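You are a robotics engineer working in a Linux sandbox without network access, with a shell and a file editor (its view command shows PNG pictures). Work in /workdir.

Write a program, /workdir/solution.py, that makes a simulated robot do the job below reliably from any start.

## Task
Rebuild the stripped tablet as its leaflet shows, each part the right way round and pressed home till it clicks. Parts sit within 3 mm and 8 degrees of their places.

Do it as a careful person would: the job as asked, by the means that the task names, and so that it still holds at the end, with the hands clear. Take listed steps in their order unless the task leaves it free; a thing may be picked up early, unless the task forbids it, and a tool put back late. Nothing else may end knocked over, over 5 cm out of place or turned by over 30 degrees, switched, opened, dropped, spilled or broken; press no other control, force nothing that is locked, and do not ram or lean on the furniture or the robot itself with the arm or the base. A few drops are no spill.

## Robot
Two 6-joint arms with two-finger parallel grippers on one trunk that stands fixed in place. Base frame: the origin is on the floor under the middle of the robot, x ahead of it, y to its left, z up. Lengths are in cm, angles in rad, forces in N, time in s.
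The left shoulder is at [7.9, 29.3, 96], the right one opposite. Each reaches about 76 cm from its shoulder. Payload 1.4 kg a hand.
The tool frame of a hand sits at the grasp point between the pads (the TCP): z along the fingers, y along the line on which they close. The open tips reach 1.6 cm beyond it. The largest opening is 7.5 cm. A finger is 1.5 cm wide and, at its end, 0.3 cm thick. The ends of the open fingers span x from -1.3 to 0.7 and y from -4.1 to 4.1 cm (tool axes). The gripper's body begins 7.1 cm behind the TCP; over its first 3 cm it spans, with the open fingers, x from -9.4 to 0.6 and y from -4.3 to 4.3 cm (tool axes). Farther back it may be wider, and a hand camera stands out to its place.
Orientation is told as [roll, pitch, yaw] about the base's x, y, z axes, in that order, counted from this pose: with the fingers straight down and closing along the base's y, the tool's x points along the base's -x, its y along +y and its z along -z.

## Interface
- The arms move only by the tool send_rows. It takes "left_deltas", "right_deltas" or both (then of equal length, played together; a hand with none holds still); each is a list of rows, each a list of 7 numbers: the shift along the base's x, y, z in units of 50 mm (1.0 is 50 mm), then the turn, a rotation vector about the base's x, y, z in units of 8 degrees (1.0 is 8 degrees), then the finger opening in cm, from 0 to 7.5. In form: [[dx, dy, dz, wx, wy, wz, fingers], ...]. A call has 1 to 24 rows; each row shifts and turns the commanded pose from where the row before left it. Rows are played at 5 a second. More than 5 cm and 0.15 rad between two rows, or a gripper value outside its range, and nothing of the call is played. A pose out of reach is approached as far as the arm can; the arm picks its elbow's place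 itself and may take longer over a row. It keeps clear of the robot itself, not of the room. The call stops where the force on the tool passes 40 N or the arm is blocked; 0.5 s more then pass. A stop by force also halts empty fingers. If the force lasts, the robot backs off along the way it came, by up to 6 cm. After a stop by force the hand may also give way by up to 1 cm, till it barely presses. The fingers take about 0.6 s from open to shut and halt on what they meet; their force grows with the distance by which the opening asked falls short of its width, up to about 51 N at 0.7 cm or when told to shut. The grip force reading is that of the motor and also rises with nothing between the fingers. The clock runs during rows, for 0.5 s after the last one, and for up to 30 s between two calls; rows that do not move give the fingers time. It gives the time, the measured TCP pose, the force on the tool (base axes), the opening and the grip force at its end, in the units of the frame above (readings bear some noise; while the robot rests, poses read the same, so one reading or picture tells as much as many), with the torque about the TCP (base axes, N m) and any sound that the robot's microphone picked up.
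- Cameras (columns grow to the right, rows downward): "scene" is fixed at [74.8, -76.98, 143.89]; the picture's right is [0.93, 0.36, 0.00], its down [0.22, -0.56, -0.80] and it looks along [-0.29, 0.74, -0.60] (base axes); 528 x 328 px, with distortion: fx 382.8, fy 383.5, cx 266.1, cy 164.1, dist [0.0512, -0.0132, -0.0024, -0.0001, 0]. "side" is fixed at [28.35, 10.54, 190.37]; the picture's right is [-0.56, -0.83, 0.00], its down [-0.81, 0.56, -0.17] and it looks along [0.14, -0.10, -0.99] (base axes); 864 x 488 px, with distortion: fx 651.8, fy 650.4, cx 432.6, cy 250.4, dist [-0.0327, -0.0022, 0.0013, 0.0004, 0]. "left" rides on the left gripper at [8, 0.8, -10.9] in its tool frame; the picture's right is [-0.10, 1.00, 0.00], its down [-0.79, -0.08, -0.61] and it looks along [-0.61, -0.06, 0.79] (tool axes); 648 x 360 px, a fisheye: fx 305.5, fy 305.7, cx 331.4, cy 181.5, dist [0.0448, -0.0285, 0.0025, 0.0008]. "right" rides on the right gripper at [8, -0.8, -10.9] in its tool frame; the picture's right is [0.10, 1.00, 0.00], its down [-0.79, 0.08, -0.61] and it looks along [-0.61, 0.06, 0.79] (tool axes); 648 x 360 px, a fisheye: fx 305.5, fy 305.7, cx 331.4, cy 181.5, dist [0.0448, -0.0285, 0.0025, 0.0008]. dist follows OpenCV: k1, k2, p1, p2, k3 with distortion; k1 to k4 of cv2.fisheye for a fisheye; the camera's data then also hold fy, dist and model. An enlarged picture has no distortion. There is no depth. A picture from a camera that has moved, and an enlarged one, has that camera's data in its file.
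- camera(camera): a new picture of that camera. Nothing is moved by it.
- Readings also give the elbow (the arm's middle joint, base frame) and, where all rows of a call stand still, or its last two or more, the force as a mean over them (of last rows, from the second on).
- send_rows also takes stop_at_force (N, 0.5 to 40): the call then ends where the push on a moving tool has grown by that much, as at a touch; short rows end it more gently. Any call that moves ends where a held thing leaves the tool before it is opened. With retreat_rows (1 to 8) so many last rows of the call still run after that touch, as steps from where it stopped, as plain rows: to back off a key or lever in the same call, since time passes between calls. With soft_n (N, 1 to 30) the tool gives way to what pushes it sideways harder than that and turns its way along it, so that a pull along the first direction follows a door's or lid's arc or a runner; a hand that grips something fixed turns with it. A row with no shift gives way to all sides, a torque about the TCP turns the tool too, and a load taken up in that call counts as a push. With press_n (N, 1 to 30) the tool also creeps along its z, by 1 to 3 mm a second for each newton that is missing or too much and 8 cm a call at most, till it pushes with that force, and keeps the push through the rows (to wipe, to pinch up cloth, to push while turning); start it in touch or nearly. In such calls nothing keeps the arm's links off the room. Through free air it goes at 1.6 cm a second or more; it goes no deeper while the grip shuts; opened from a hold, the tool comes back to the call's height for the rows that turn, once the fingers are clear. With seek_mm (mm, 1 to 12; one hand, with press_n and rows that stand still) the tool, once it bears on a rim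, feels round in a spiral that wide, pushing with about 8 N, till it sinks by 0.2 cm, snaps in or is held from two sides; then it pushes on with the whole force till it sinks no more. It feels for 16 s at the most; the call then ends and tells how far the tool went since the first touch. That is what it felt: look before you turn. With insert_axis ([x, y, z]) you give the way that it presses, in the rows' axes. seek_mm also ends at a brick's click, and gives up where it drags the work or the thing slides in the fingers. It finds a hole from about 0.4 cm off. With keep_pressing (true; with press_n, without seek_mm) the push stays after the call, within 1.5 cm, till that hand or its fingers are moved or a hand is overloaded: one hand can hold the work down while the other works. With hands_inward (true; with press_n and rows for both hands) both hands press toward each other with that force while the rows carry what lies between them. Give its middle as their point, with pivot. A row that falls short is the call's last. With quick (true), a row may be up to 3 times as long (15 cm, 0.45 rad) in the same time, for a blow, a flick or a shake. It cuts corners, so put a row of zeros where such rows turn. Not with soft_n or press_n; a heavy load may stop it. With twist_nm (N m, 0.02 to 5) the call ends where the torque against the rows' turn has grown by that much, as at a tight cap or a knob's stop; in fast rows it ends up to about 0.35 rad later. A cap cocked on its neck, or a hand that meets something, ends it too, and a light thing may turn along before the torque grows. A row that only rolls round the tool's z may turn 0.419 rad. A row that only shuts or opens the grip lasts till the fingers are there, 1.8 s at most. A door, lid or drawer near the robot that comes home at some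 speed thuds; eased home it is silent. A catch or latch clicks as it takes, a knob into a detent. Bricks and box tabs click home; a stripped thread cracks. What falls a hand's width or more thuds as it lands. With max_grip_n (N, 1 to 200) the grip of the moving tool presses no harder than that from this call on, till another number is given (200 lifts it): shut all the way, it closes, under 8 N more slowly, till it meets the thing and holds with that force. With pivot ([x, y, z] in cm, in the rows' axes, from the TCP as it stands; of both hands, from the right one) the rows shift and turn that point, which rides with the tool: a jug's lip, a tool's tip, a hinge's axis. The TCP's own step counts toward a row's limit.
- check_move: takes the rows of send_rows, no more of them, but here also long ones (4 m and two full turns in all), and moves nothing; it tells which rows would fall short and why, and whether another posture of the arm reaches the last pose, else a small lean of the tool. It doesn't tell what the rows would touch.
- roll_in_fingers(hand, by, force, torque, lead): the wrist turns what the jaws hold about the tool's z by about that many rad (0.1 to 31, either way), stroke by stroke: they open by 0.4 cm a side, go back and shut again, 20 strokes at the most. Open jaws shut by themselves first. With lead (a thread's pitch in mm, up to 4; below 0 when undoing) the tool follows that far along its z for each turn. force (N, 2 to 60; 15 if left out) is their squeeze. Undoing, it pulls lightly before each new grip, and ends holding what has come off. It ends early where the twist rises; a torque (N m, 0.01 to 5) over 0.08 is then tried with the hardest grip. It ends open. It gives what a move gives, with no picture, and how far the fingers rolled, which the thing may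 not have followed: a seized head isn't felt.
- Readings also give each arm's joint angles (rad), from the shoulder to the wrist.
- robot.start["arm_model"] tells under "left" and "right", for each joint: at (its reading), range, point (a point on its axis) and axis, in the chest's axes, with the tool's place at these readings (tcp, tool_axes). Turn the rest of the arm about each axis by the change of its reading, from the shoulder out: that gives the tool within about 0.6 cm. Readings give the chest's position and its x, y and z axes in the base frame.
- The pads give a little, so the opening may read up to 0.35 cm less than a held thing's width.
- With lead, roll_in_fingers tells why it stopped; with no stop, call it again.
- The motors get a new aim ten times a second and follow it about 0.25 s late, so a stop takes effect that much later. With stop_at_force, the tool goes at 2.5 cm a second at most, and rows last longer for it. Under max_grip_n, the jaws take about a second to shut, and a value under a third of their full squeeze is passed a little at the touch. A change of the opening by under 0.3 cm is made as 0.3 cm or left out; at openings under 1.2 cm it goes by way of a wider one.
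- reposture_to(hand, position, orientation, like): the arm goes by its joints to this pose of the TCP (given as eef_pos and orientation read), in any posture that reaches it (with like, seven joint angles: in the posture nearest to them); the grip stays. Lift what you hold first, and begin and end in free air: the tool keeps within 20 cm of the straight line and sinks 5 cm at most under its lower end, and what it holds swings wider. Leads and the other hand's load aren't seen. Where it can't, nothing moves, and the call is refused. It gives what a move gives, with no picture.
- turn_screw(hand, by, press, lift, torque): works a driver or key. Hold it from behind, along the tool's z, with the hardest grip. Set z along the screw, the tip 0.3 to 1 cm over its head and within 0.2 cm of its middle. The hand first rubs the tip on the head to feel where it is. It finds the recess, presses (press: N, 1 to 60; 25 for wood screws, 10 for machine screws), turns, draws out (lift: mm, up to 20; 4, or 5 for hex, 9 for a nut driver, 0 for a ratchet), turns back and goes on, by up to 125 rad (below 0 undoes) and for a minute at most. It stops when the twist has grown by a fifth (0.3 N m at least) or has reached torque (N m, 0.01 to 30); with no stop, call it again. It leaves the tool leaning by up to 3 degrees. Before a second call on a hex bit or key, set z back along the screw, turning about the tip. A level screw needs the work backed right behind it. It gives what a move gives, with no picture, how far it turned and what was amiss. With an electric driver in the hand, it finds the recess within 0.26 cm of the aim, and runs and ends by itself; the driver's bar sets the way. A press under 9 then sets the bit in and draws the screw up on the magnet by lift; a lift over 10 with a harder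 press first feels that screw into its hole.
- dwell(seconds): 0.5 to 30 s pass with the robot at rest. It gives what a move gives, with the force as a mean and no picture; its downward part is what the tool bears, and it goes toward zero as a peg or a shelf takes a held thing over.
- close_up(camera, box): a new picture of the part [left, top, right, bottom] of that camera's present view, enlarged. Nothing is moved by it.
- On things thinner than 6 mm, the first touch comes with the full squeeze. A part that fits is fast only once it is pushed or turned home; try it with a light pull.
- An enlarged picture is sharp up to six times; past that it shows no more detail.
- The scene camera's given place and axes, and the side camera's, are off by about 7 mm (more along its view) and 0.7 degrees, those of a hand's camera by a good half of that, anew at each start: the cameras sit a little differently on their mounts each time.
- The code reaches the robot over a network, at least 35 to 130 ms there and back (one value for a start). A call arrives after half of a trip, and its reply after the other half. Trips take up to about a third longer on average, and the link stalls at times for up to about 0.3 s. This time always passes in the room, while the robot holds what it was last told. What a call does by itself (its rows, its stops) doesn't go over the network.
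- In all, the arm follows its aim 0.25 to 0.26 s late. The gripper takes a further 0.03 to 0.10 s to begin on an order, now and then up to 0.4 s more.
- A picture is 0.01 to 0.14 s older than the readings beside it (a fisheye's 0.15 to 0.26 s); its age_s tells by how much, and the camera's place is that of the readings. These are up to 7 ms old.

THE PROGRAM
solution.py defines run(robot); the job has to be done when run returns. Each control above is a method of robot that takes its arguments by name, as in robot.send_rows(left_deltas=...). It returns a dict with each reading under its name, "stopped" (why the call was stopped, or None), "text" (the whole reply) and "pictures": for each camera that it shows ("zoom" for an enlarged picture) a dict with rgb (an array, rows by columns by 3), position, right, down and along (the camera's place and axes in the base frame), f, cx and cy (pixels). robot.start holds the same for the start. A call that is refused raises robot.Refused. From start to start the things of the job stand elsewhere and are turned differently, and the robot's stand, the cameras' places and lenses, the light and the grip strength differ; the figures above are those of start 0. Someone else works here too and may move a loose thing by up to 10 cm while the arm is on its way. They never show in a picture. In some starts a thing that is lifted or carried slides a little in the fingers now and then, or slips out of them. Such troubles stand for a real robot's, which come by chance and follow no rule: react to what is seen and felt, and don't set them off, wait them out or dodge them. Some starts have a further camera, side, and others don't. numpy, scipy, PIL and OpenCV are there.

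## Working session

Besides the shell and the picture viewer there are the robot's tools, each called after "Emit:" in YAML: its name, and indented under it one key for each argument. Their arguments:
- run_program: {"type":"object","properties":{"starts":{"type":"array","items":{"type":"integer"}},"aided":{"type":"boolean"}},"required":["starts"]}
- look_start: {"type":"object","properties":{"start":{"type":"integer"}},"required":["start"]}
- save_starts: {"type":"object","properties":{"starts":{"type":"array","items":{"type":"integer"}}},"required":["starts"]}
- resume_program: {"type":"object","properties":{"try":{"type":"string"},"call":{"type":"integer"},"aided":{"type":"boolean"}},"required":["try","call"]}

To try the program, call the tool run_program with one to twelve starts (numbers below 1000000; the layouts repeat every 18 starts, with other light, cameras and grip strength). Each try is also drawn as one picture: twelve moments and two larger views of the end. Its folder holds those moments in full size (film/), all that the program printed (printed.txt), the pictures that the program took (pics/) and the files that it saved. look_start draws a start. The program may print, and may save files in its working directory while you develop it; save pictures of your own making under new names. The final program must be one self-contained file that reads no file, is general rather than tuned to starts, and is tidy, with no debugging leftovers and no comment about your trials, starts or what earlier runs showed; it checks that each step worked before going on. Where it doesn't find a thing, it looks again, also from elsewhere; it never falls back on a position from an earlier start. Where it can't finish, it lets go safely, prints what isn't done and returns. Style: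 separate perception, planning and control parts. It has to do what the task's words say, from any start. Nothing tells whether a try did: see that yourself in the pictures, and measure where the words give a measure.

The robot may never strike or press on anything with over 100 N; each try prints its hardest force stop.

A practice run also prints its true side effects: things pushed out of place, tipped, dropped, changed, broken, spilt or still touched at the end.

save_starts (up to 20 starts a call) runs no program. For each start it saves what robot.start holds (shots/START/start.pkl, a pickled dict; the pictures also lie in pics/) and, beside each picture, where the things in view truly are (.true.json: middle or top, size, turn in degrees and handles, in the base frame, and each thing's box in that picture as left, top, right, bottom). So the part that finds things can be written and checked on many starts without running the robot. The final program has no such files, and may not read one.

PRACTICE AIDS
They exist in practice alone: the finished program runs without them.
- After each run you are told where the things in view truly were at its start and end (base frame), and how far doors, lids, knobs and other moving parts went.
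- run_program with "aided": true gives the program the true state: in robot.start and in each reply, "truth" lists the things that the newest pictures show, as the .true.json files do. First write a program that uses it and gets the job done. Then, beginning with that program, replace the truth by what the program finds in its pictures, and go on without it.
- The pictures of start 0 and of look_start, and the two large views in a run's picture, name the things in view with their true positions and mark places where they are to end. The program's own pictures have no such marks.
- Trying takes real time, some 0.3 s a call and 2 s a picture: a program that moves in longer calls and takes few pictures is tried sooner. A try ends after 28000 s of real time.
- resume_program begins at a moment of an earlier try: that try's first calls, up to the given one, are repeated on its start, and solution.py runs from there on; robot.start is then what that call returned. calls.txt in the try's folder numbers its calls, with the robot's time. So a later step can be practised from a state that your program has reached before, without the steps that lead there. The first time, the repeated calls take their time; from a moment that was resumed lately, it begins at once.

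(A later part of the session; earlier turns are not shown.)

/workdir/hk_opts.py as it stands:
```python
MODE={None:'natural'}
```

View /workdir/v/a.png

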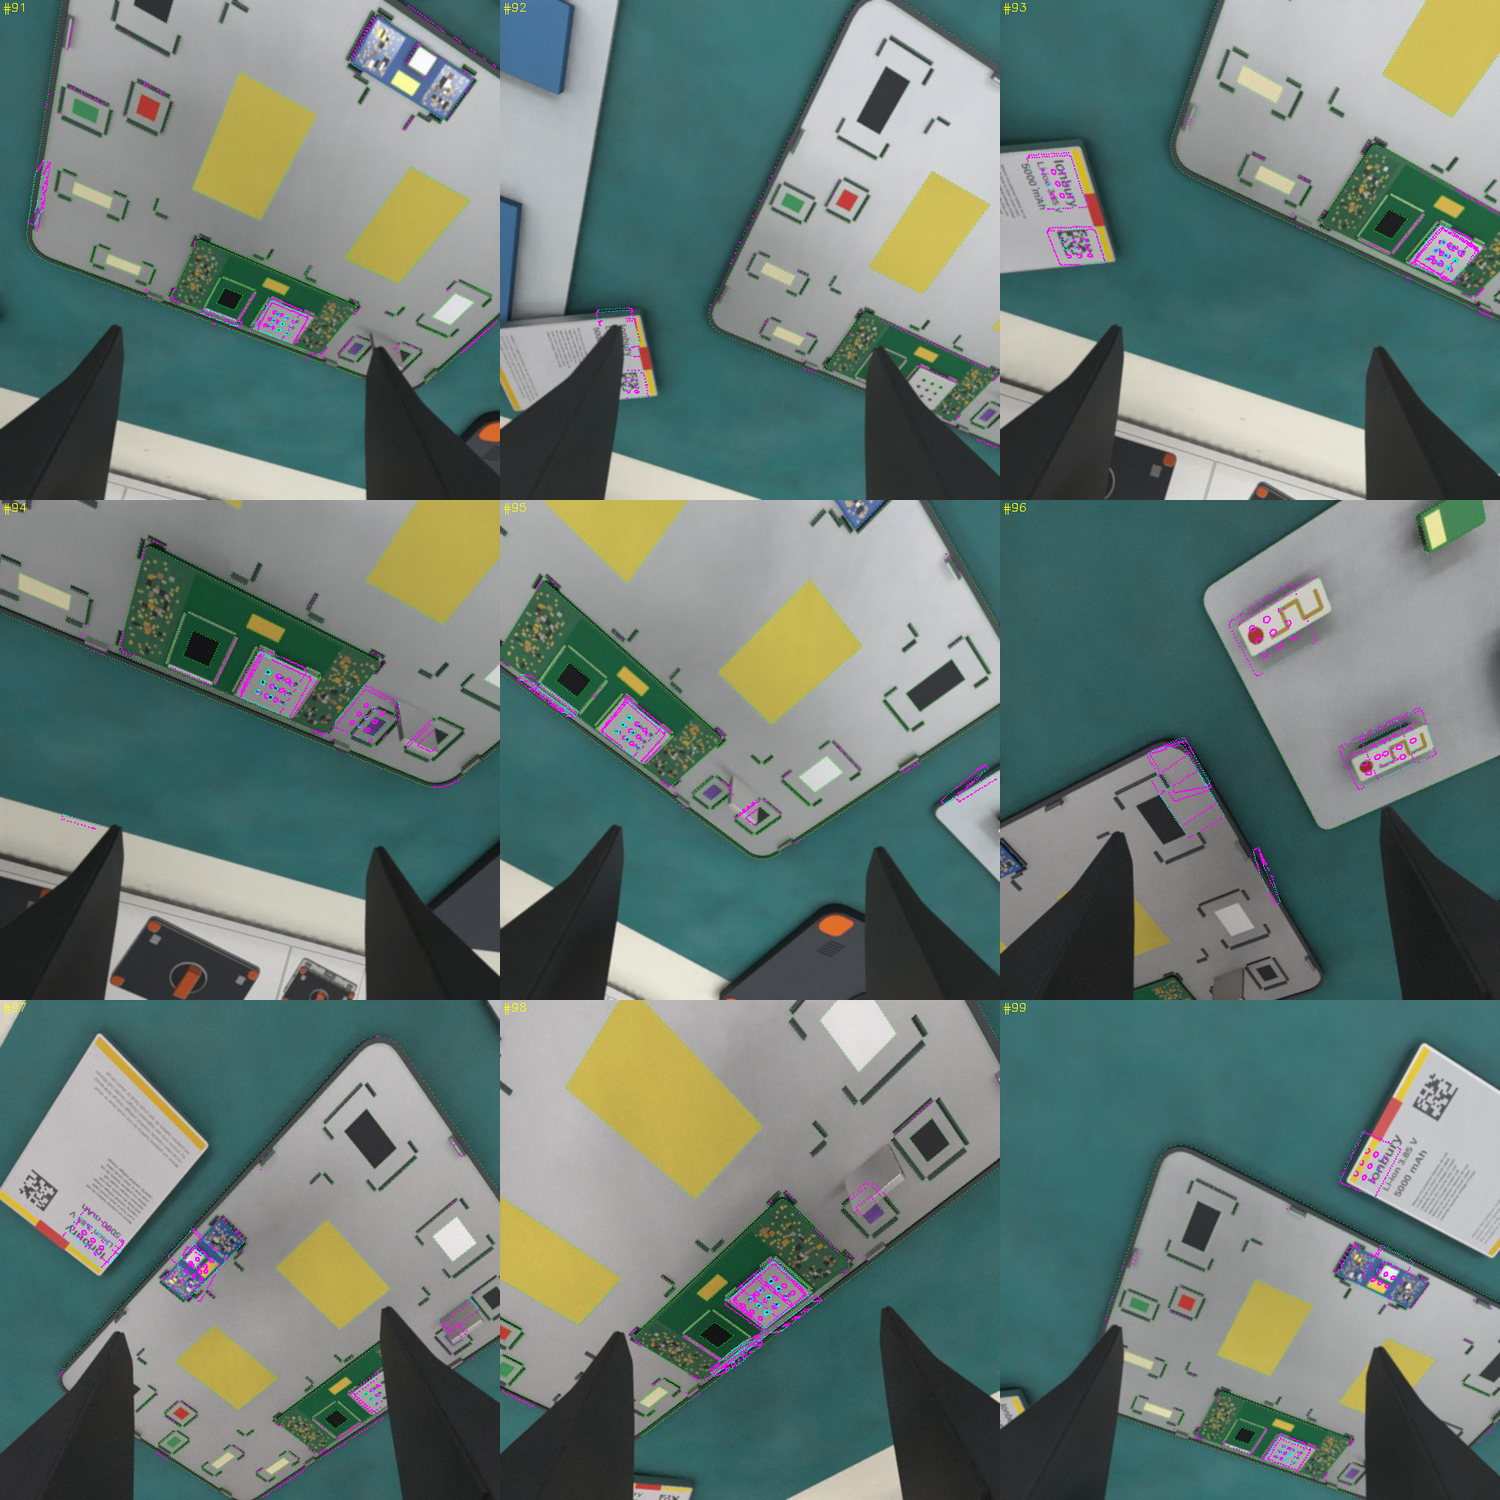

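```bash
cd /workdir; cat src/20_vision.py
```

```text
# ============================================================================
# Perception
# ============================================================================
# Bodies are (model, pose) pairs. Everything here works in the camera's frame
# unless a camera pose is passed along.

class Picture:
    """A picture with its lens. `hidden` marks pixels that the fingers cover."""

    def __init__(self, data):
        self.rgb = np.asarray(data["rgb"]).astype(np.float32)
        self.shape = self.rgb.shape[:2]
        self.f = np.array([data["f"], data.get("fy", data["f"])], float)
        self.c = np.array([data["cx"], data["cy"]], float)
        self.lens = data.get("model")
        self.dist = np.array(data["dist"], float) if self.lens else None
        axes = np.c_[data["right"], data["down"], data["along"]]
        self.told = pose(data["position"], Rotation.from_matrix(axes).as_matrix())
        self.hidden = np.zeros(self.shape, bool)
        self.outlines_only, self._levels = False, {}

    def stencil(self, colour):
        """A copy that shows only where the picture has the hue of a reddish colour."""
        seen, wanted = (np.log((rgb[..., :1] + 30) / (rgb[..., 1:] + 30)) for rgb in (self.rgb, np.array(colour)))
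        share = np.clip(((seen / wanted).min(2) - 0.3) / 0.45, 0, 1)
        twin = copy.copy(self)
        twin.rgb, twin.outlines_only, twin._levels = np.dstack([60 * share] * 3).astype(np.float32), True, {}
        return twin

    def project(self, points):
        points = np.asarray(points, float)
        xy = points[..., :2] / np.maximum(points[..., 2:], 0.5)
        r2 = (xy ** 2).sum(-1, keepdims=True)
        if self.lens == "fisheye":
            r = np.sqrt(r2) + 1e-9
            a = np.arctan(r)
            xy = xy * a * np.polyval(np.r_[self.dist[3::-1], 1], np.minimum(a, 1.25) ** 2) / r
        elif self.lens:
            k1, k2, p1, p2, k3 = self.dist
            r2, x, y = np.minimum(r2, 1.5), xy[..., :1], xy[..., 1:]
            xy = xy * np.polyval([k3, k2, k1, 1], r2) + np.concatenate(
                [2 * p1 * x * y + p2 * (r2 + 2 * x * x), p1 * (r2 + 2 * y * y) + 2 * p2 * x * y], -1)
        return xy * self.f + self.c

    def shows(self, uv, margin=0):
        """Which pixels lie in the picture and clear of the fingers."""
        h, w = self.shape
        u, v = uv[..., 0], uv[..., 1]
        inside = (u >= margin) & (v >= margin) & (u < w - 1 - margin) & (v < h - 1 - margin)
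        return inside & ~self.hidden[np.clip(v, 0, h - 1).astype(int), np.clip(u, 0, w - 1).astype(int)]

    def blurred(self, scale):
        if scale not in self._levels:
            self._levels[scale] = cv2.GaussianBlur(self.rgb, (0, 0), 0.8 * scale)
        return self._levels[scale]

    def pattern(self):
        """The pixels at which the colour changes sharply."""
        fine = self.blurred(1)
        change = np.linalg.norm(cv2.morphologyEx(fine, cv2.MORPH_GRADIENT, np.ones((3, 3))), axis=2)
        return change > 4 * np.median(change) + 0.03 * np.linalg.norm(fine, axis=2)


def sample(image, uv, interpolation=cv2.INTER_LINEAR):
    """The image's values at an array of pixel places."""
    grid = uv.reshape(len(uv), -1, 2).astype(np.float32)
    out = cv2.remap(image, grid, None, interpolation, borderMode=cv2.BORDER_REPLICATE)
    return out.reshape(uv.shape[:-1] + image.shape[2:])


def facing(model, T):
    """A body as the camera sees it: from below it shows its bare underside."""
    return (model, T) if inv(T)[2, 3] > 0.2 else (model.underside, T @ pose(rot=turn((0, np.pi, 0))))


def render(picture, bodies, project=None, shape=None):
    """Paint bodies from the lowest up, by default as the picture would show them. Returns colours
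    and, per pixel, the number of the face that shows: 2 * block for a top, one more for a side."""
    project, shape = project or picture.project, shape or picture.shape
    bodies = [facing(*body) for body in bodies]
    colours = np.empty(shape + (3,), np.float32)
    colours[:] = MAT
    faces = np.full(shape, -1, np.float32)
    firsts = np.cumsum([0] + [len(model.blocks) for model, _ in bodies])

    def paint(uv, colour, light, face):
        outline = np.round(np.clip(uv, -4000, 4000) * 16).astype(np.int32)
        cv2.fillConvexPoly(colours, outline, [light * value for value in colour], shift=4)
        cv2.fillConvexPoly(faces, outline, float(face), shift=4)

    up = min(bodies, key=lambda body: body[0].level)[1][:3, 2]
    for k in np.argsort([up @ T[:3, 3] + model.level for model, T in bodies], kind="stable"):
        model, T = bodies[k]
        shade = 0.45 * (picture.told[2, :3] @ T[:3, 2]) ** 2
        for index, b in enumerate(model.blocks, firsts[k]):
            n = len(b.outline)
            points = apply(T, np.c_[np.r_[b.outline, b.foot], np.repeat([b.z1, b.z0], n)])
            if points[:, 2].max() < 1:
                continue
            uv = project(points)
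            if (uv.max(0) < 0).any() or (uv.min(0) > shape[::-1]).any():
                continue
            if b.z1 > b.z0:
                paint(cv2.convexHull(uv.astype(np.float32))[:, 0], b.colour, 1 - shade, 2 * index + 1)
            paint(uv[:n], b.colour, 0.55 + shade, 2 * index)
    return colours, faces


def edge_points(model, T):
    """A body's edges as rows of point, tangent, face and whether it is shiny,
    with the two upright edges that bound a part as the camera sees it."""
    rows = np.c_[model.points, model.tangents, 2 * model.owner + model.lower, model.shiny]
    if model.level == 0:
        index = int(np.argmax([np.ptp(b.outline, axis=0).prod() * (b.z1 - b.z0) for b in model.blocks]))
        b, eye = model.blocks[index], complex(*inv(T)[:2, 3])
        bearings = np.angle(1 - b.outline @ (1, 1j) / eye)
        rows = np.vstack([rows] + [(*b.outline[corner], z, 0, 0, way, 2 * index + 1, b.shiny)
                                   for corner, way in ((bearings.argmin(), 1), (bearings.argmax(), -1))
                                   for z in np.arange(b.z0 + 0.08, b.z1 - 0.05, 0.08)])
    return np.c_[apply(T, rows[:, :3]), rows[:, 3:6] @ T[:3, :3].T, rows[:, 6:]]


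Edges = namedtuple("Edges", "points normals places strength")
Fit = namedtuple("Fit", "pose score count covariance evidence")


def find_edges(picture, group, context, scale, reach):
    """Where the picture shows the edges that the group's bodies should make.

    For each visible edge point, up to three places along its normal (as
    normal . pixel) at which the colour changes in the expected way."""
    shape = tuple(int(np.ceil(n / scale)) for n in picture.shape)
    colours, faces = render(picture, group + context * (not picture.outlines_only), lambda p: picture.project(p) / scale, shape)
    parts, first = [], 0
    for model, T in (facing(*body) for body in group):
        per_point = 0.1 * picture.f[0] / max(np.linalg.norm(T[:3, 3]), 8.0)
        rows = edge_points(model, T)[::max(1, int(round(3.5 * scale / per_point)))]
        rows[:, 6] += 2 * first
        parts.append(rows)
        first += len(model.blocks)
    rows = np.vstack(parts)
    uv = picture.project(rows[:, :3])
    keep = (rows[:, 2] > 2) & picture.shows(uv, 2 * scale)
    rows, uv = rows[keep], uv[keep]
    if len(rows) < 4:
        return None
    along = unit(picture.project(rows[:, :3] + 0.01 * rows[:, 3:6]) - uv)
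    normals = np.c_[-along[:, 1], along[:, 0]]
    probe = uv[:, None] / scale + normals[:, None] * np.array([-1.2, 1.9])[:, None]
    face, colour = sample(faces, probe, cv2.INTER_NEAREST), sample(colours, probe, cv2.INTER_NEAREST)
    change = colour[:, 1] - colour[:, 0]
    contrast = np.linalg.norm(change, axis=1)
    any_sign = (face[:, 1] < 0) | (rows[:, 7] > 0)
    own = (face[:, 0] == rows[:, 6]) | (face[:, 0] == rows[:, 6] + 1) & (rows[:, 6] % 2 == 0)
    keep = own & (face[:, 1] != face[:, 0]) & (any_sign | (contrast > 38))
    if picture.outlines_only:
        keep &= face[:, 1] < 0
        any_sign[:], change[:] = False, -1
    keep &= picture.shows(uv + 3 * scale * normals) & picture.shows(uv - 3 * scale * normals)
    if keep.sum() < 4:
        return None
    rows, uv, along, normals, change, any_sign = (a[keep] for a in (rows, uv, along, normals, change, any_sign))

    offsets = np.arange(-reach - 2, reach + 3) * scale
    grid = (uv[:, None, None] + normals[:, None, None] * offsets[:, None, None]
            + along[:, None, None] * (np.array([-1.3, 0, 1.3]) * scale)[:, None])
    profile = sample(picture.blurred(scale), grid).mean(2)
    slope = profile[:, 2:] - profile[:, :-2]
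    size = np.linalg.norm(slope, axis=2)
    agree = (slope * unit(change)[:, None]).sum(2)
    response = np.where(any_sign[:, None], size, np.maximum(agree, 0))
    left, mid, right = response[:, :-2], response[:, 1:-1], response[:, 2:]
    peak = (mid > left) & (mid >= right) & (mid > 9) & (mid > 0.55 * size[:, 1:-1])
    peak &= mid > 0.25 * mid.max(1, keepdims=True)
    shift = 0.5 * (left - right) / np.minimum(left - 2 * mid + right, -1e-6)
    best = np.argsort(-mid * peak, axis=1)[:, :3]
    places = np.take_along_axis(offsets[2:-2] + shift * scale, best, 1) + (uv * normals).sum(1)[:, None]
    strength = np.take_along_axis(np.minimum(mid / 30, 1) * peak, best, 1)
    return Edges(rows[:, :3], normals, places, strength)


def fit(picture, group, pivot, sigma, context=(), slack=0.3, start=None, riders=()):
    """Move a rigid group of bodies till its edges lie on the picture's.

    The group's poses are given relative to the frame `pivot`, whose expected
    pose in the camera's frame is known to `sigma` (three shifts and three
    turns in that frame). `slack` is how far off the first guess may look, in
    cm. `context` stays put and `riders` move along; both may hide edges. The
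    result holds the fitted pivot, the share of edges that matched, their number,
    the remaining uncertainty, and how many more distinct edges matched than missed."""
    T = pivot if start is None else start
    prior = np.diag(1 / np.square(sigma))
    pixels = slack * picture.f[0] / np.linalg.norm((T @ group[0][1])[:3, 3])
    scales = [s for s in (8, 4, 2) if pixels > 3 * s]
    stages = [(s, 7, 4.0) for s in scales] + [(1, 7, 3.0), (1, 4, 1.2)]
    for scale, reach, width in stages:
        edges = find_edges(picture, [(m, T @ P) for m, P in group],
                           [*context, *((m, T @ P) for m, P in riders)], scale, reach)
        if edges is None:
            return Fit(T, 0.0, 0, np.diag(np.square(sigma)), 0)
        local = apply(inv(T), edges.points)
        for tolerance in np.geomspace(width, 0.9, 6) * scale:
            points = apply(T, local)
            uv = picture.project(points)
            gaps = edges.places - (uv * edges.normals).sum(1)[:, None]
            weights = edges.strength / (1 + (gaps / tolerance) ** 2) ** 2
            choice = weights.argmax(1)[:, None]
            gap, weight = np.take_along_axis(gaps, choice, 1)[:, 0], np.take_along_axis(weights, choice, 1)[:, 0]
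            pull = np.stack([((picture.project(points + 0.01 * axis) - uv) * edges.normals).sum(1) / 0.01
                             for axis in T[:3, :3].T], 1)
            J = np.c_[pull, np.cross(local, pull)]
            weight = weight / (1.5 * scale) ** 2
            information = J.T @ (J * weight[:, None]) + prior
            T = T @ step(np.linalg.solve(information, J.T @ (weight * gap) - prior @ unstep(inv(pivot) @ T)))
    hit = ((np.abs(gaps) < 1.5) & (edges.strength > 0)).any(1)
    weakest = eigh(*(n.T @ n + 2 * np.eye(2) for n in (edges.normals[hit], edges.normals)))[0][0]
    score = min(hit.mean(), 0.45 + weakest)     # edges of one direction alone prove little
    evidence = len(np.unique(uv[hit] // 5, axis=0)) * (2 - 1 / max(score, 0.55))
    return Fit(T, score, int(hit.sum()), np.linalg.inv(information), evidence)


def edge_field(rgb, floor):
    """Colour gradients of about unit length, with hue weighed above brightness."""
    log = np.log(cv2.GaussianBlur(rgb, (0, 0), 1.0) + 25)
    channels = cv2.transform(log, np.array([[0.33, 0.34, 0.33], [1.4, -1.4, 0], [0.6, 0.6, -1.2]]))
    gx, gy = (cv2.Sobel(channels, cv2.CV_32F, dx, 1 - dx, scale=1 / 8) for dx in (1, 0))
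    size = np.sqrt((gx ** 2 + gy ** 2).sum(2, keepdims=True) + floor ** 2)
    return gx / size, gy / size


def unsigned(gx, gy):
    """An edge field's directions with their angles doubled, so that either contrast counts alike."""
    return np.dstack([(gx ** 2 - gy ** 2).sum(2), 2 * (gx * gy).sum(2)])


def search(picture, camera, group, centre, reach, yaws, density, count=3, on_mat=True, ignore=False):
    """Likely poses of a level group within `reach` of `centre` (its frame's place in the
    base frame), best first, as (score, pose). `ignore` marks pixels that don't count."""
    radius = max(model.radius + np.linalg.norm(P[:2, 3]) for model, P in group) + 3 / density
    model, P = group[0]
    plane = centre[2] + P[2, 3] + model.blocks[0].z1
    eye, view = camera[:3, 3], inv(camera)
    half, span = int(radius * density) + 1, int(reach * density) + 1
    axis = np.arange(-half - span, half + span + 1) / density
    ground = np.stack(np.broadcast_arrays(centre[0] + axis[:, None], centre[1] + axis, plane), -1)
    points = apply(view, ground)
    uv = picture.project(points)
    seen = picture.shows(uv) & (points[..., 2] > 2)
    if not seen.any():
        return []
    shrink = picture.f[0] / np.median(np.linalg.norm(points[seen], axis=1)) / density
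    top = sample(picture.blurred(max(1, int(0.5 * shrink))), uv)
    seen = cv2.erode(seen.astype(np.float32), np.ones((5, 5)))
    seen *= 1 - 0.8 * sample(np.zeros(picture.shape, np.float32) + ignore, uv)
    field = edge_field(top, 0.025)
    field = [g * seen[..., None] for g in (*field, unsigned(*field))]

    def onto_plane(points):
        rays = points @ camera[:3, :3].T
        spot = eye[:2] + rays[:, :2] * (plane - eye[2]) / np.minimum(rays[:, 2:], -0.1)
        return ((spot - centre[:2]) * density + half)[:, ::-1] * 2 + 0.5

    found, size = [], 2 * half + 1
    for yaw in yaws:
        T = view @ flat(*centre, yaw)
        colours, faces = render(picture, [(m, T @ P) for m, P in group], onto_plane, (2 * size, 2 * size))
        template = edge_field(cv2.resize(colours, (size, size), interpolation=cv2.INTER_AREA), 0.04)
        if not on_mat:      # on unknown ground the outline may have any contrast
            inside = cv2.resize((faces >= 0).astype(np.float32), (size, size), interpolation=cv2.INTER_AREA)
            outline = unsigned(*edge_field(np.dstack([60 + 120 * inside] * 3), 0.08))
            template = [g * cv2.erode(inside, np.ones((5, 5)))[..., None] for g in template] + [outline]
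        energy = sum((g ** 2).sum(2) for g in template)
        match = sum(cv2.matchTemplate(a, b, cv2.TM_CCORR) for a, b in zip(field, template))
        match /= cv2.matchTemplate(seen, energy, cv2.TM_CCORR) + 0.25 * energy.sum()
        for _ in range(min(count, 4)):
            i, j = np.unravel_index(match.argmax(), match.shape)
            found.append((1.25 * match[i, j], flat(centre[0] + (i - span) / density,
                                                   centre[1] + (j - span) / density, centre[2], yaw)))
            cv2.circle(match, (int(j), int(i)), int(0.4 * half) + 1, -1.0, -1)
    found.sort(key=lambda item: -item[0])
    distinct = []
    for score, T in found:
        if all(apart(T, U) > 0.4 * radius or abs(wrap(yaw_of(T) - yaw_of(U))) > 0.6 for _, U in distinct):
            distinct.append((score, T))
        if len(distinct) == count:
            break
    return distinct


def outlines(picture, bodies):
    """The pixels on and next to the edges of some bodies."""
    faces, kernel = render(picture, bodies)[1], np.ones((7, 7))
    return cv2.dilate(faces, kernel) != cv2.erode(faces, kernel)


def likeness(picture, model, T):
    """How well the colours on a body's upturned faces match the picture's, from 0 to 1."""
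    model, T = facing(model, T)
    colours, faces = render(picture, [(model, T)])
    faces[picture.hidden] = -1
    sides = (0, 1) if abs(picture.told[2, :3] @ T[:3, 2]) < 0.8 else (0,)
    ratios, areas = [], []
    matt = {b.colour for b in model.blocks if b.z1 > b.z0 or not b.shiny}
    for colour, side in itertools.product(sorted(matt), sides):
        where = np.isin(faces, [2 * k + side for k, b in enumerate(model.blocks) if b.colour == colour])
        if where.sum() >= 12:
            ratios.append(np.log((np.median(picture.rgb[where], 0) + 30) / (colours[where][0] + 30)))
            areas.append(where.sum())
    if not ratios:
        return 0.0
    ratios, weights = np.array(ratios), np.power(areas, 0.25)
    light = ratios.mean(1)
    tint = np.linalg.norm(ratios - light[:, None], axis=1)
    light -= np.clip(np.average(light, weights=weights), -0.35, 0.35)
    return float(np.exp(-np.average((tint / 0.3) ** 2 + (light / 0.5) ** 2, weights=weights)))


def way_round(picture, model, T):
    """How much better a picture shows a body at T than turned half round: 1 for sure, -1 for surely not."""
    (this, faces), (other, others) = (render(picture, [(model, U)]) for U in (T, T @ flat(0, 0, 0, np.pi)))
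    shown = ((faces >= 0) & (others >= 0) & ~picture.hidden)[..., None].astype(np.float32)
    scale = np.clip(0.08 * picture.f[0] / T[2, 3], 1, 3)

    def detail(image):
        fine, coarse = (cv2.GaussianBlur(image * shown, (0, 0), sigma)
                        / (cv2.GaussianBlur(shown, (0, 0), sigma)[..., None] + 0.01) for sigma in (scale, 5 * scale))
        return (fine - coarse) * shown

    gain = (picture.rgb * shown).sum() / ((this * shown).sum() + 1)
    difference, seen = detail(gain * (this - other) / 2), detail(picture.rgb - gain * (this + other) / 2)
    return (difference * seen).sum() / ((difference ** 2).sum() + 1)


def clutter(picture, model, T):
    """The share of a body's bare faces, its underside and flanks, on which the picture shows a pattern.
    For the heat sink's top it is the other way round: that should show its fins."""
    shown, T = facing(model, T)
    faces, kernel = render(picture, [(shown, T)])[1], np.ones((7, 7))
    inner = (faces >= 0) & (cv2.dilate(faces, kernel) == cv2.erode(faces, kernel)) & ~picture.hidden
    if shown is MODELS["heat sink"]:
        return max(0, 0.25 - 3 * (picture.pattern & inner).sum() / (inner.sum() + 30))
    bare = inner & ((faces % 2 == 1) | (shown is not model))
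    return (picture.pattern & bare).sum() / (inner.sum() + 30)


# The hand's frame has the tool's axes and lies midway between the fingertips,
# at the corner that faces the camera. FINGER holds one finger's corners in it.
HAND = pose((0.5, 0, 1.6))
FINGER_END = 0.95       # width of a finger's flat end
FINGER_ROUNDING = 0.11  # how far that end lies beyond the outline that the camera sees
FINGER = np.array([(x, y, z) for z, near, far, thick in ((0.05, 0.06, -1.0, 0.33), (-8.7, 0.3, -9.9, 2.5))
                   for x in (near, far) for y in (-0.04, thick)])
PALM = np.array(list(itertools.product((0.3, -10.0), (-6.5, 6.5), (-8.5, -12.0))))


def hide_hand(picture, mount, width):
    """Mark what the fingers and the palm cover, for a camera at `mount` in the hand."""
    mask = np.zeros(picture.shape, np.uint8)
    for corners in ((FINGER + (0, width / 2, 0)) * (1, side, 1) for side in (-1, 1)):
        paint_hull(mask, picture, apply(inv(mount), corners))
    paint_hull(mask, picture, apply(inv(mount), PALM))
    picture.hidden = cv2.dilate(mask, np.ones((5, 5))) > 0


def paint_hull(mask, picture, corners):
    share = np.linspace(0, 1, 5)[:, None, None, None]
    points = (share * corners[:, None] + (1 - share) * corners).reshape(-1, 3)
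    uv = np.clip(picture.project(points), -3000, 3000).astype(np.int32)
    cv2.fillConvexPoly(mask, cv2.convexHull(uv), 1)


def find_fingertips(pictures, mount, width):
    """The camera's true place in the hand, from pictures of the open fingers over
    different ground: only the fingers are dark in all of them. None if they don't show."""
    picture = pictures[0]
    bright = cv2.GaussianBlur(np.max([p.rgb[..., 1] for p in pictures], 0), (0, 0), 0.7)
    rays = []
    for side in (-1, 1):
        tip = picture.project(apply(inv(mount), (0, side * width / 2, 0)))
        for reach, up in ((90, 1), (40, 4)):
            corner = tip.round().astype(int) - reach
            patch = cv2.getRectSubPix(bright, (2 * reach + 1,) * 2, (corner + reach).tolist())
            patch = cv2.resize(patch, None, fx=up, fy=up, interpolation=cv2.INTER_CUBIC)
            low, high = np.percentile(patch, (2, 60))
            _, labels = cv2.connectedComponents((patch < (low + high) / 2).astype(np.uint8))
            if high < 1.5 * low or not labels[-1].any():
                return None
            finger = labels == np.bincount(labels[-1][labels[-1] > 0]).argmax()
            top = np.flatnonzero(finger.any(1))[0]
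            rows = np.arange(top + 7 * up, top + 21 * up)
            if top == 0 or rows[-1] >= len(finger):
                return None
            inner = [np.flatnonzero(finger[row])[0 if side > 0 else -1] - 0.5 * side for row in rows]
            tip = np.array([np.polyval(np.polyfit(rows, inner, 1), top) + 0.5, top]) / up - 0.5 + corner
        rays.append(mount[:3, :3] @ np.r_[(tip - picture.c) / picture.f, 1])
    depths = np.linalg.lstsq(np.c_[-rays[0], rays[1]], (0, width, 0), rcond=None)[0]
    place = -(depths[0] * rays[0] + depths[1] * rays[1]) / 2 - (0, 0, FINGER_ROUNDING)
    skew = np.linalg.norm(depths[1] * rays[1] - depths[0] * rays[0] - (0, width, 0))
    return pose(place, mount[:3, :3]) if np.linalg.norm(place - mount[:3, 3]) < 2.5 and skew < 0.15 else None


class Anchor:
    """The frame of something that mostly stays put: a first guess of its pose, and
    how far off that may be, which grows whenever the thing may have been pushed."""

    SIGMA = np.array((1.5, 1.5, 0.1, 0.001, 0.001, 0.05))

    def __init__(self, guess):
        self.pose = guess
        self.renew()

    def renew(self):
        """Count the guess as a new one, of whose error earlier sightings tell nothing."""
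        self.variance, self.token = 1.0, object()

    def jolt(self, distance):
        self.variance += (distance / self.SIGMA[0]) ** 2


class Belief:
    """How far a hand truly lies from where its motors read it.

    A Gaussian process over the sightings of anchors: steady offsets of the joints,
    the hand and the base, a part that changes with posture, a part that drifts
    from look to look, and the error of each anchor's own guess."""

    JOINT, HAND, BASE = (0.01, 0.01, 0.015, 0.02, 0.02, 0.04), (0.4,) * 3 + (0.04,) * 3, (0.3,) * 3 + (0.005,) * 3
    POSTURE, DRIFT = np.repeat([0.3, 0.008], 3), np.repeat([0.08, 0.004], 3)
    MEMORY = 60

    def __init__(self, chain):
        self.chain, self.sightings, self.looks = chain, [], 0

    def _describe(self, q, anchor):
        hand = self.chain.forward(q) @ HAND
        steady = np.hstack([self.chain.jacobian(q) * self.JOINT,
                            np.kron(np.eye(2), hand[:3, :3]) * self.HAND, np.diag(self.BASE)])
        own = np.eye(6)
        own[:3, 3:] = np.cross(np.eye(3), hand[:3, 3] - anchor.pose[:3, 3]).T
        return q, self.looks, anchor.token, anchor.variance, steady, own * anchor.SIGMA

    def _kernel(self, these, those):
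        q, t, token, variance, steady, own = zip(*these)
        q2, t2, token2, variance2, steady2, own2 = zip(*those)
        distance = np.linalg.norm(np.array(q)[:, None] - np.array(q2), axis=2)
        later = np.abs(np.subtract.outer(t, t2))
        same = np.array([[a is b for b in token2] for a in token]) * np.minimum.outer(variance, variance2)
        return (np.vstack(steady) @ np.vstack(steady2).T
                + np.kron(same, np.ones((6, 6))) * (np.vstack(own) @ np.vstack(own2).T)
                + np.kron(np.exp(-distance ** 2 / 0.5), np.diag(self.POSTURE ** 2))
                + np.kron(np.exp(-later / 3 - distance / 0.4), np.diag(self.DRIFT ** 2)))

    def note(self, q, anchor, hand, covariance):
        """At the joint angles q the hand was seen at `hand`, taking the anchor's guess as true."""
        self.looks += 1
        read = self.chain.forward(q) @ HAND
        error = np.r_[hand[:3, 3] - read[:3, 3], rotvec(hand[:3, :3] @ read[:3, :3].T)]
        if len(self.sightings) >= self.MEMORY:
            angles = np.array([s[0][0] for s in self.sightings])
            gaps = np.linalg.norm(angles[:, None] - angles, axis=2) + np.tril(np.full((len(angles),) * 2, 9.0))
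            del self.sightings[gaps[:-10].min(1).argmin()]
        self.sightings.append((self._describe(q, anchor), error, covariance))
        inputs, errors, noises = zip(*self.sightings)
        self.precision = np.linalg.inv(self._kernel(inputs, inputs) + block_diag(*noises))
        self.weights = self.precision @ np.concatenate(errors)

    def knows(self, anchor):
        return any(inputs[2] is anchor.token for inputs, _, _ in self.sightings)

    def error(self, q, anchor):
        if not self.sightings:
            return np.zeros(6)
        return self._kernel([self._describe(q, anchor)], [s[0] for s in self.sightings]) @ self.weights

    def doubt(self, q, anchor):
        """The standard deviation that is left in the error."""
        this = [self._describe(q, anchor)]
        covariance = self._kernel(this, this)
        if self.sightings:
            cross = self._kernel(this, [s[0] for s in self.sightings])
            covariance -= cross @ self.precision @ cross.T
        return np.sqrt(np.abs(np.diag(covariance)) + self.DRIFT ** 2)

    def hand(self, q, anchor):
        error, read = self.error(q, anchor), self.chain.forward(q) @ HAND
        return pose(read[:3, 3] + error[:3], turn(error[3:]) @ read[:3, :3])

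    def tool(self, hand, anchor, rounds=3, q=None):
        """The tool pose that the motors read when the hand is at a pose, or that they
        would read if the error stayed as it is at the angles q."""
        tool = hand @ inv(HAND)
        for _ in range(rounds if q is None else 1):
            error = self.error(self.chain.inverse(tool)[0] if q is None else q, anchor)
            tool = pose(hand[:3, 3] - error[:3], turn(-error[3:]) @ hand[:3, :3]) @ inv(HAND)
        return tool

    def joints(self, hand, anchor):
        return self.chain.solve(self.tool(hand, anchor))
```

```bash
cd /workdir; cat dev.py; cat hk_drop.py; ls runs/036_start95/ck; grep -n "FIND\|CHECKPOINT" runs/036_start95/log.txt | head -12 | cut -c1-220
```

```text
import core,pickle,time,os,traceback,shutil
from core import *
np.set_printoptions(precision=3,suppress=True,linewidth=200)
N=[0]; SPY=[None]; T0=time.time()
NAMES={'tablet main board':'main board','tablet socket board':'socket board','large shield can':'large can','small shield can':'small can','copper heat sink':'heat sink','tablet ribbon':'ribbon','vibration motor':'motor','tablet speaker':'speaker','tablet battery':'battery'}
def log(*a):
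    s=SPY[0]
    with open('log.txt','a') as f: print('%4d %6.1f'%(s.n,s.clock) if s else '',*a,file=f)
def trace(tag,arm,picture,group,context,result):
    if not hasattr(picture,'n'):
        N[0]+=1; picture.n=N[0]
    key={id(m):k for k,m in MODELS.items()}
    os.makedirs('tr',exist_ok=True)
    f='tr/%04d.pkl'%picture.n
    if not os.path.exists(f):
        pickle.dump(dict(jpg=cv2.imencode('.jpg',picture.rgb.astype(np.uint8),[1,90,cv2.IMWRITE_JPEG_SAMPLING_FACTOR,cv2.IMWRITE_JPEG_SAMPLING_FACTOR_444])[1],f=picture.f,c=picture.c,lens=picture.lens,dist=picture.dist,told=picture.told,mount=arm.mount if arm else None,width=arm.width if arm else None,side=arm.side if arm else None,q=arm.q if arm else None),open(f,'wb'))
    pickle.dump((tag,[(key[id(m)],T) for m,T in group],[(key[id(m)],T) for m,T in context],result.score),open(f,'ab'))
    log('        #%d %s %.2f %d'%(picture.n,tag,result.score,result.count))
def motion(arm,before,aims):
    with open('arm.pkl','ab') as f: pickle.dump((SPY[0].n,arm.side,before,np.array(aims),arm.q,arm.play.copy(),arm.width),f)
def report(job,thing,home):
    s=SPY[0]; txt=str(unstep(inv(home)@thing.pose))
    c=[t for t in s.truth or [] if NAMES.get(t['name'],t['name']).split()[-1] in thing.kind and np.hypot(*(np.array(t['centre'][:2])-home[:2,3]))<2]
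    return txt+' '+' '.join('TRUE %s %s yaw %s tilt %s z %s'%(t['name'],t['centre'],t['yaw'],t['tilt'],t['foot_top_z']) for t in c)
def truth(thing):
    t={k:v for x in SPY[0].truth or [] for k in ('cover','shell') for v in [x] if k in x['name']}
    return ' '.join('%s %s %s %s %s'%(k,v['centre'],v['yaw'],v['tilt'],v['foot_top_z']) for k,v in t.items())
class Spy:
    """counts calls, keeps last truth"""
    def __init__(s,robot): s.r=robot; s.n=0; s.truth=robot.start.get('truth'); s.start=robot.start; s.Refused=robot.Refused; s.clock=0; s.pics=0; SPY[0]=s
    def __getattr__(s,name):
        f=getattr(s.r,name)
        def g(**k):
            s.n+=1; s.pics+=name in('close_up','camera')
            r=f(**k); s.truth=r.get('truth') or s.truth; s.clock=float(r['text'].split('clock:')[1].split()[0]) if 'clock:' in r['text'] else s.clock; s.last=r
            if r.get('stopped'): log('   STOPPED',name,r['stopped'])
            return r
        return g
class P(pickle.Pickler):
    def persistent_id(s,o):
        if isinstance(o,Spy): return 'spy'
        if isinstance(o,Model): return next(k for k,m in MODELS.items() if m is o)
class U(pickle.Unpickler):
    def find_class(s,m,n): return Job if n=='Dropper' else super().find_class(m,n)
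    def persistent_load(s,k): return SPY[0] if k=='spy' else MODELS[k]
def checkpoint(job,name):
    os.makedirs('ck',exist_ok=True); s=SPY[0]
    with open('ck/%d.pkl'%s.n,'wb') as f: P(f).dump((job,s.n,N[0]))
    log('CHECKPOINT',s.n,name,'pics %d real %.0fs cpu %.0fs'%(s.pics,time.time()-T0,time.process_time()))
def main(robot,only=None,resume=None,noside=False,hook=None):
    """only: indexes of SEATS to do; resume: (run, call)"""
    robot=Spy(robot); core.TRACE=trace; core.MOTION=motion; core.LOG=log; core.REPORT=report; core.TRUTH=truth; core.CHECKPOINT=checkpoint
    shutil.copy('/workdir/core.py','core_used.txt')
    num=int(os.getcwd().split('start')[-1].split('/')[0]) if 'start' in os.getcwd() else -1
    only,resume,noside,hook=(v.get(num) if isinstance(v,dict) else v for v in (only,resume,noside,hook))
    if noside: robot.start['pictures'].pop('side',None)
    try:
        if resume:
            job,robot.n,N[0]=U(open('/workdir/runs/%s/ck/%d.pkl'%resume,'rb')).load()
        else: job=Job(robot)
        if only is not None: job.left=[s for k,s in enumerate(SEATS) if k in only and s in job.left]
        if hook: exec(open('/workdir/'+hook).read(),dict(globals(),job=job,robot=robot))
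        else: job.run()
    except Exception:
        log(traceback.format_exc()); print(traceback.format_exc()[-400:])
    print('calls %d pics %d clock %.0f real %.0f cpu %.0f'%(robot.n,robot.pics,robot.clock,time.time()-T0,time.process_time()))
# practice harness: lets each part fall once on its way, then runs the normal recovery
num=int(os.getcwd().split('start')[-1].split('/')[0]); rng=np.random.default_rng(num)
exec(open('/workdir/hk_opts.py').read())
mode=MODE.get(num,MODE.get(None)); pending=[None]
def true_of(thing):
    c=[t for t in robot.truth or [] if NAMES.get(t['name'],t['name']).split()[-1] in thing.kind and np.hypot(*(np.array(t['centre'][:2])-thing.pose[:2,3]))<12]
    return ' | '.join('%s %s yaw %s tilt %s'%(t['name'][-10:],t['centre'],t['yaw'],t['tilt']) for t in c)
class Dropper(Job):
    def find(self,thing):
        checkpoint(self,'lost '+thing.kind); r=Job.find(self,thing); log('   FIND',r,thing.kind,apply(thing.pose,thing.model.middle),'tilt %.0f'%np.degrees(tilt_of(thing.pose)),'TRUE',true_of(thing)); return r
    def place(self,hold,thing,anchor,allowed,watched=False):
        if pending[0]!=thing.kind or hold.arm is not thing.holder: return Job.place(self,hold,thing,anchor,allowed,watched)
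        pending[0]=None; arm=hold.arm
        if mode=='natural':
            raw=Arm.play_rows
            def cut(self_,rows,**k):
                if len(rows)<7 or self_ is not arm: return raw(self_,rows,**k)
                Arm.play_rows=raw; n=int(rng.uniform(.1,.9)*len(rows))
                raw(self_,rows[:n]+[r[:6]+[min(7.5,float(arm.width)+1.5)] for r in rows[n:n+3]]); arm.opening=0.
                log('   TESTDROP',thing.kind,'from',thing.pose[:3,3]); return 'test drop'
            Arm.play_rows=cut
            try: return Job.place(self,hold,thing,anchor,allowed,watched)
            finally: Arm.play_rows=raw
        for _ in range(300):
            s=rng.uniform(0,1); p=(1-s)*thing.pose[:3,3]+s*hold.pose[:3,3]+np.r_[rng.normal(0,2,2),0]
            p[2]=MAT_TOP+rng.uniform(5,7)+thing.model.radius*.5
            H=pose(p,leaning(rng.uniform(-2,2),np.radians(rng.choice([-55,-40,62,70]))))
            if self.planner.stance(arm,H,thing.anchor,[thing]) is not None and apply(H,BULK)[:,2].min()>MAT_TOP+1.5: break
        self.go(arm,H,thing.anchor,0.)
        log('   TESTDROP',thing.kind,'from',thing.pose[:3,3],'tilt %.0f'%np.degrees(tilt_of(thing.pose)))
        arm.fingers(arm.width+1.5); arm.fingers(0); raise Setback('test drop')
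    def fit_part(self,seat):
        pending[0]=seat.kind if seat.kind!='cover' else None
        if not Job.fit_part(self,seat):
            log('   FAILED',seat.kind,self.trouble); self.finish()
            if seat.kind=='main board': return False
        return True
import __main__,sys
sys.modules['dev'].Dropper=Dropper; Dropper.__module__='dev'
job.__class__=Dropper
job.run()
140.pkl
186.pkl
236.pkl
49.pkl
78.pkl
47:  49  105.2 CHECKPOINT 49 surveyed pics 27 real 356s cpu 63s
85:  78  141.2 CHECKPOINT 78 == fit main board pics 37 real 422s cpu 68s
143: 140  217.7 CHECKPOINT 140 == fit socket board pics 56 real 549s cpu 74s
187: 186  275.3 CHECKPOINT 186 == fit large can pics 71 real 633s cpu 79s
231: 236  337.9 CHECKPOINT 236 == fit small can pics 85 real 722s cpu 81s
```

```bash
cd /workdir; grep -n "can" src/10_catalogue.py; grep -n "def can\|def shield" -A16 src/10_catalogue.py | head -60; grep -n "class Model" -A75 src/10_catalogue.py; python show.py 036_start95 Fp 91 94 95 96 97 98
```

```text
119:def shield_can(w):
196:    "large can": shield_can(2.6), "small can": shield_can(1.8),
204:SYMMETRY = {"large can": np.pi, "small can": np.pi, "heat sink": np.pi, "motor": 0.01}
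211:    "large can": Handling(-0.12), "small can": Handling(-0.12), "heat sink": Handling(-0.12),
225:    Seat("large can", (-1.4, 6.0, 0.23), None), Seat("small can", (1.8, 6.0, 0.23), None),
236:ON_MAIN_BOARD = "large can", "small can", "heat sink"
280:    ["large can", "small can", "heat sink", "modem"], ["main board", "socket board", "motor"],
119:def shield_can(w):
120-    holes = [mark(i * w * 0.228, j * 0.5, w * 0.092, 0.2, 0.29, (55, 55, 60), 1.0)
121-             for i in (-1, 0, 1) for j in (-1, 0, 1)]
122-    return Model([box(0, 0, w - 0.02, 2.17, 0, 0.25, SILVER, 0.08, True), *holes])
123-
124-
125-def heat_sink():
126-    outer_fins = [box(0, side * 1.01, 5.54, 0.17, 0.14, 0.3, COPPER) for side in (-1, 1)]
127-    return Model([box(0, 0, 5.6, 2.2, 0, 0.14, COPPER, 0.08), *outer_fins])
128-
129-
130-def ribbon():
131-    top = 0.34
132-    corners = np.array([(0, 4.3), (-0.42, 3.45), (0.42, 3.45)])
133-    arrow = Block(corners, corners, top, top, WHITE, False)
134-    return Model([box(0, -5.0, 1.4, 0.7, 0, top, BLACK), box(0, 5.0, 1.4, 0.7, 0, top, DARK, 0, True),
135-                  box(0, 0, 1.2, 9.3, top - 0.03, top, (180, 100, 32)), arrow])
55:class Model:
56-    """Blocks, with points along their edges for fitting, and a skin and a relief for keeping clear."""
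57-
58-    CELL = 0.05
59-
60-    def __init__(self, blocks, level=0.0):
61-        self.blocks = blocks
62-        self.level = level      # it is painted over whatever lies lower than this above its underside
63-        rows = []
64-        for index, b in enumerate(blocks):
65-            for lower, (outline, z) in enumerate([(b.outline, b.z1), (b.foot, b.z0)][:1 + (b.z1 > b.z0)]):
66-                for start, end in zip(outline, np.roll(outline, -1, 0)):
67-                    length = np.linalg.norm(end - start)
68-                    count = max(1, int(length / 0.1))
69-                    at = start + np.outer((np.arange(count) + 0.5) / count, end - start)
70-                    rest = (z, *(end - start) / length, 0, index, lower)
71-                    rows.append(np.c_[at, np.tile(rest, (count, 1))])
72-        rows = np.vstack(rows)
73-        self.points, self.tangents = rows[:, :3], rows[:, 3:6]
74-        self.owner, self.lower = rows[:, 6].astype(int), rows[:, 7] > 0
75-        self.shiny = np.array([b.shiny for b in blocks])[self.owner]
76-        self.low, self.high = self.points.min(0), self.points.max(0)
77-        self.size = self.high - self.low
78-        self.radius = np.linalg.norm(self.points[:, :2], axis=1).max()
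79-        self.middle = np.array([0, 0, self.high[2] / 2])
80-        self.corners = np.c_[rounded(0, 0, *self.size[:2]), np.zeros(4)]
81-        solid = np.array([b.z1 > b.z0 for b in blocks])[self.owner]
82-        centres = np.array([b.outline.mean(0) for b in blocks])[self.owner]
83-        rim, inward = self.points[solid], np.c_[centres - self.points[:, :2], np.zeros(len(centres))][solid]
84-        self.skin = np.vstack([(rim + share * inward)[::stride] for share, stride in ((0, 2), (0.35, 3), (0.7, 5))])
85-        self.relief = np.full((self.size[1::-1] / self.CELL).astype(int) + 5, -9, np.float32)
86-        for b in blocks:
87-            cv2.fillConvexPoly(self.relief, self.cells(b.foot).astype(np.int32), b.z1)
88-
89-    @functools.cached_property
90-    def underside(self):
91-        """The model without its print, turned over about its y axis."""
92-        return Model([b._replace(outline=b.foot[::-1] * (-1, 1), foot=b.outline[::-1] * (-1, 1), z0=-b.z1, z1=-b.z0)
93-                      for b in self.blocks[::-1] if b.z1 > b.z0], self.level)
94-
95-    def cells(self, points):
96-        return np.round((points[:, :2] - self.low[:2]) / self.CELL).astype(int) + 2
97-
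98-    def height(self, points):
99-        """The top surface's height over each point; far below where there is none."""
100-        column, row = np.clip(self.cells(points), 0, np.array(self.relief.shape[::-1]) - 1).T
101-        return self.relief[row, column]
102-
103-
104-def main_board():
105-    top = 0.28
106-    return Model([box(0, 0, 9.2, 4.0, 0, 0.23, (50, 103, 62), 0.2),
107-                  mark(0, 0, 5.8, 3.8, top, (38, 92, 52)),
108-                  mark(-1.39, 0.53, 1.63, 1.22, top, BLACK), mark(1.8, 0.57, 1.05, 1.15, top, BLACK),
109-                  mark(0, -1.25, 1.3, 0.55, top, GOLD),
110-                  *fence(-1.4, 0.6, 2.6, 2.2, top, 0.33, 0.04, SILVER),
111-                  *fence(1.8, 0.6, 1.8, 2.2, top, 0.33, 0.04, SILVER)])
112-
113-
114-def socket_board():
115-    return Model([box(0, 0, 4.4, 1.6, 0, 0.21, BLUE, 0.1), mark(0, 0.43, 1.02, 0.47, 0.22, GOLD),
116-                  box(0, -0.43, 0.85, 0.66, 0.21, 0.5, SILVER, 0.05, True)])
117-
118-
119-def shield_can(w):
120-    holes = [mark(i * w * 0.228, j * 0.5, w * 0.092, 0.2, 0.29, (55, 55, 60), 1.0)
121-             for i in (-1, 0, 1) for j in (-1, 0, 1)]
122-    return Model([box(0, 0, w - 0.02, 2.17, 0, 0.25, SILVER, 0.08, True), *holes])
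123-
124-
125-def heat_sink():
126-    outer_fins = [box(0, side * 1.01, 5.54, 0.17, 0.14, 0.3, COPPER) for side in (-1, 1)]
127-    return Model([box(0, 0, 5.6, 2.2, 0, 0.14, COPPER, 0.08), *outer_fins])
128-
129-
130-def ribbon():
```

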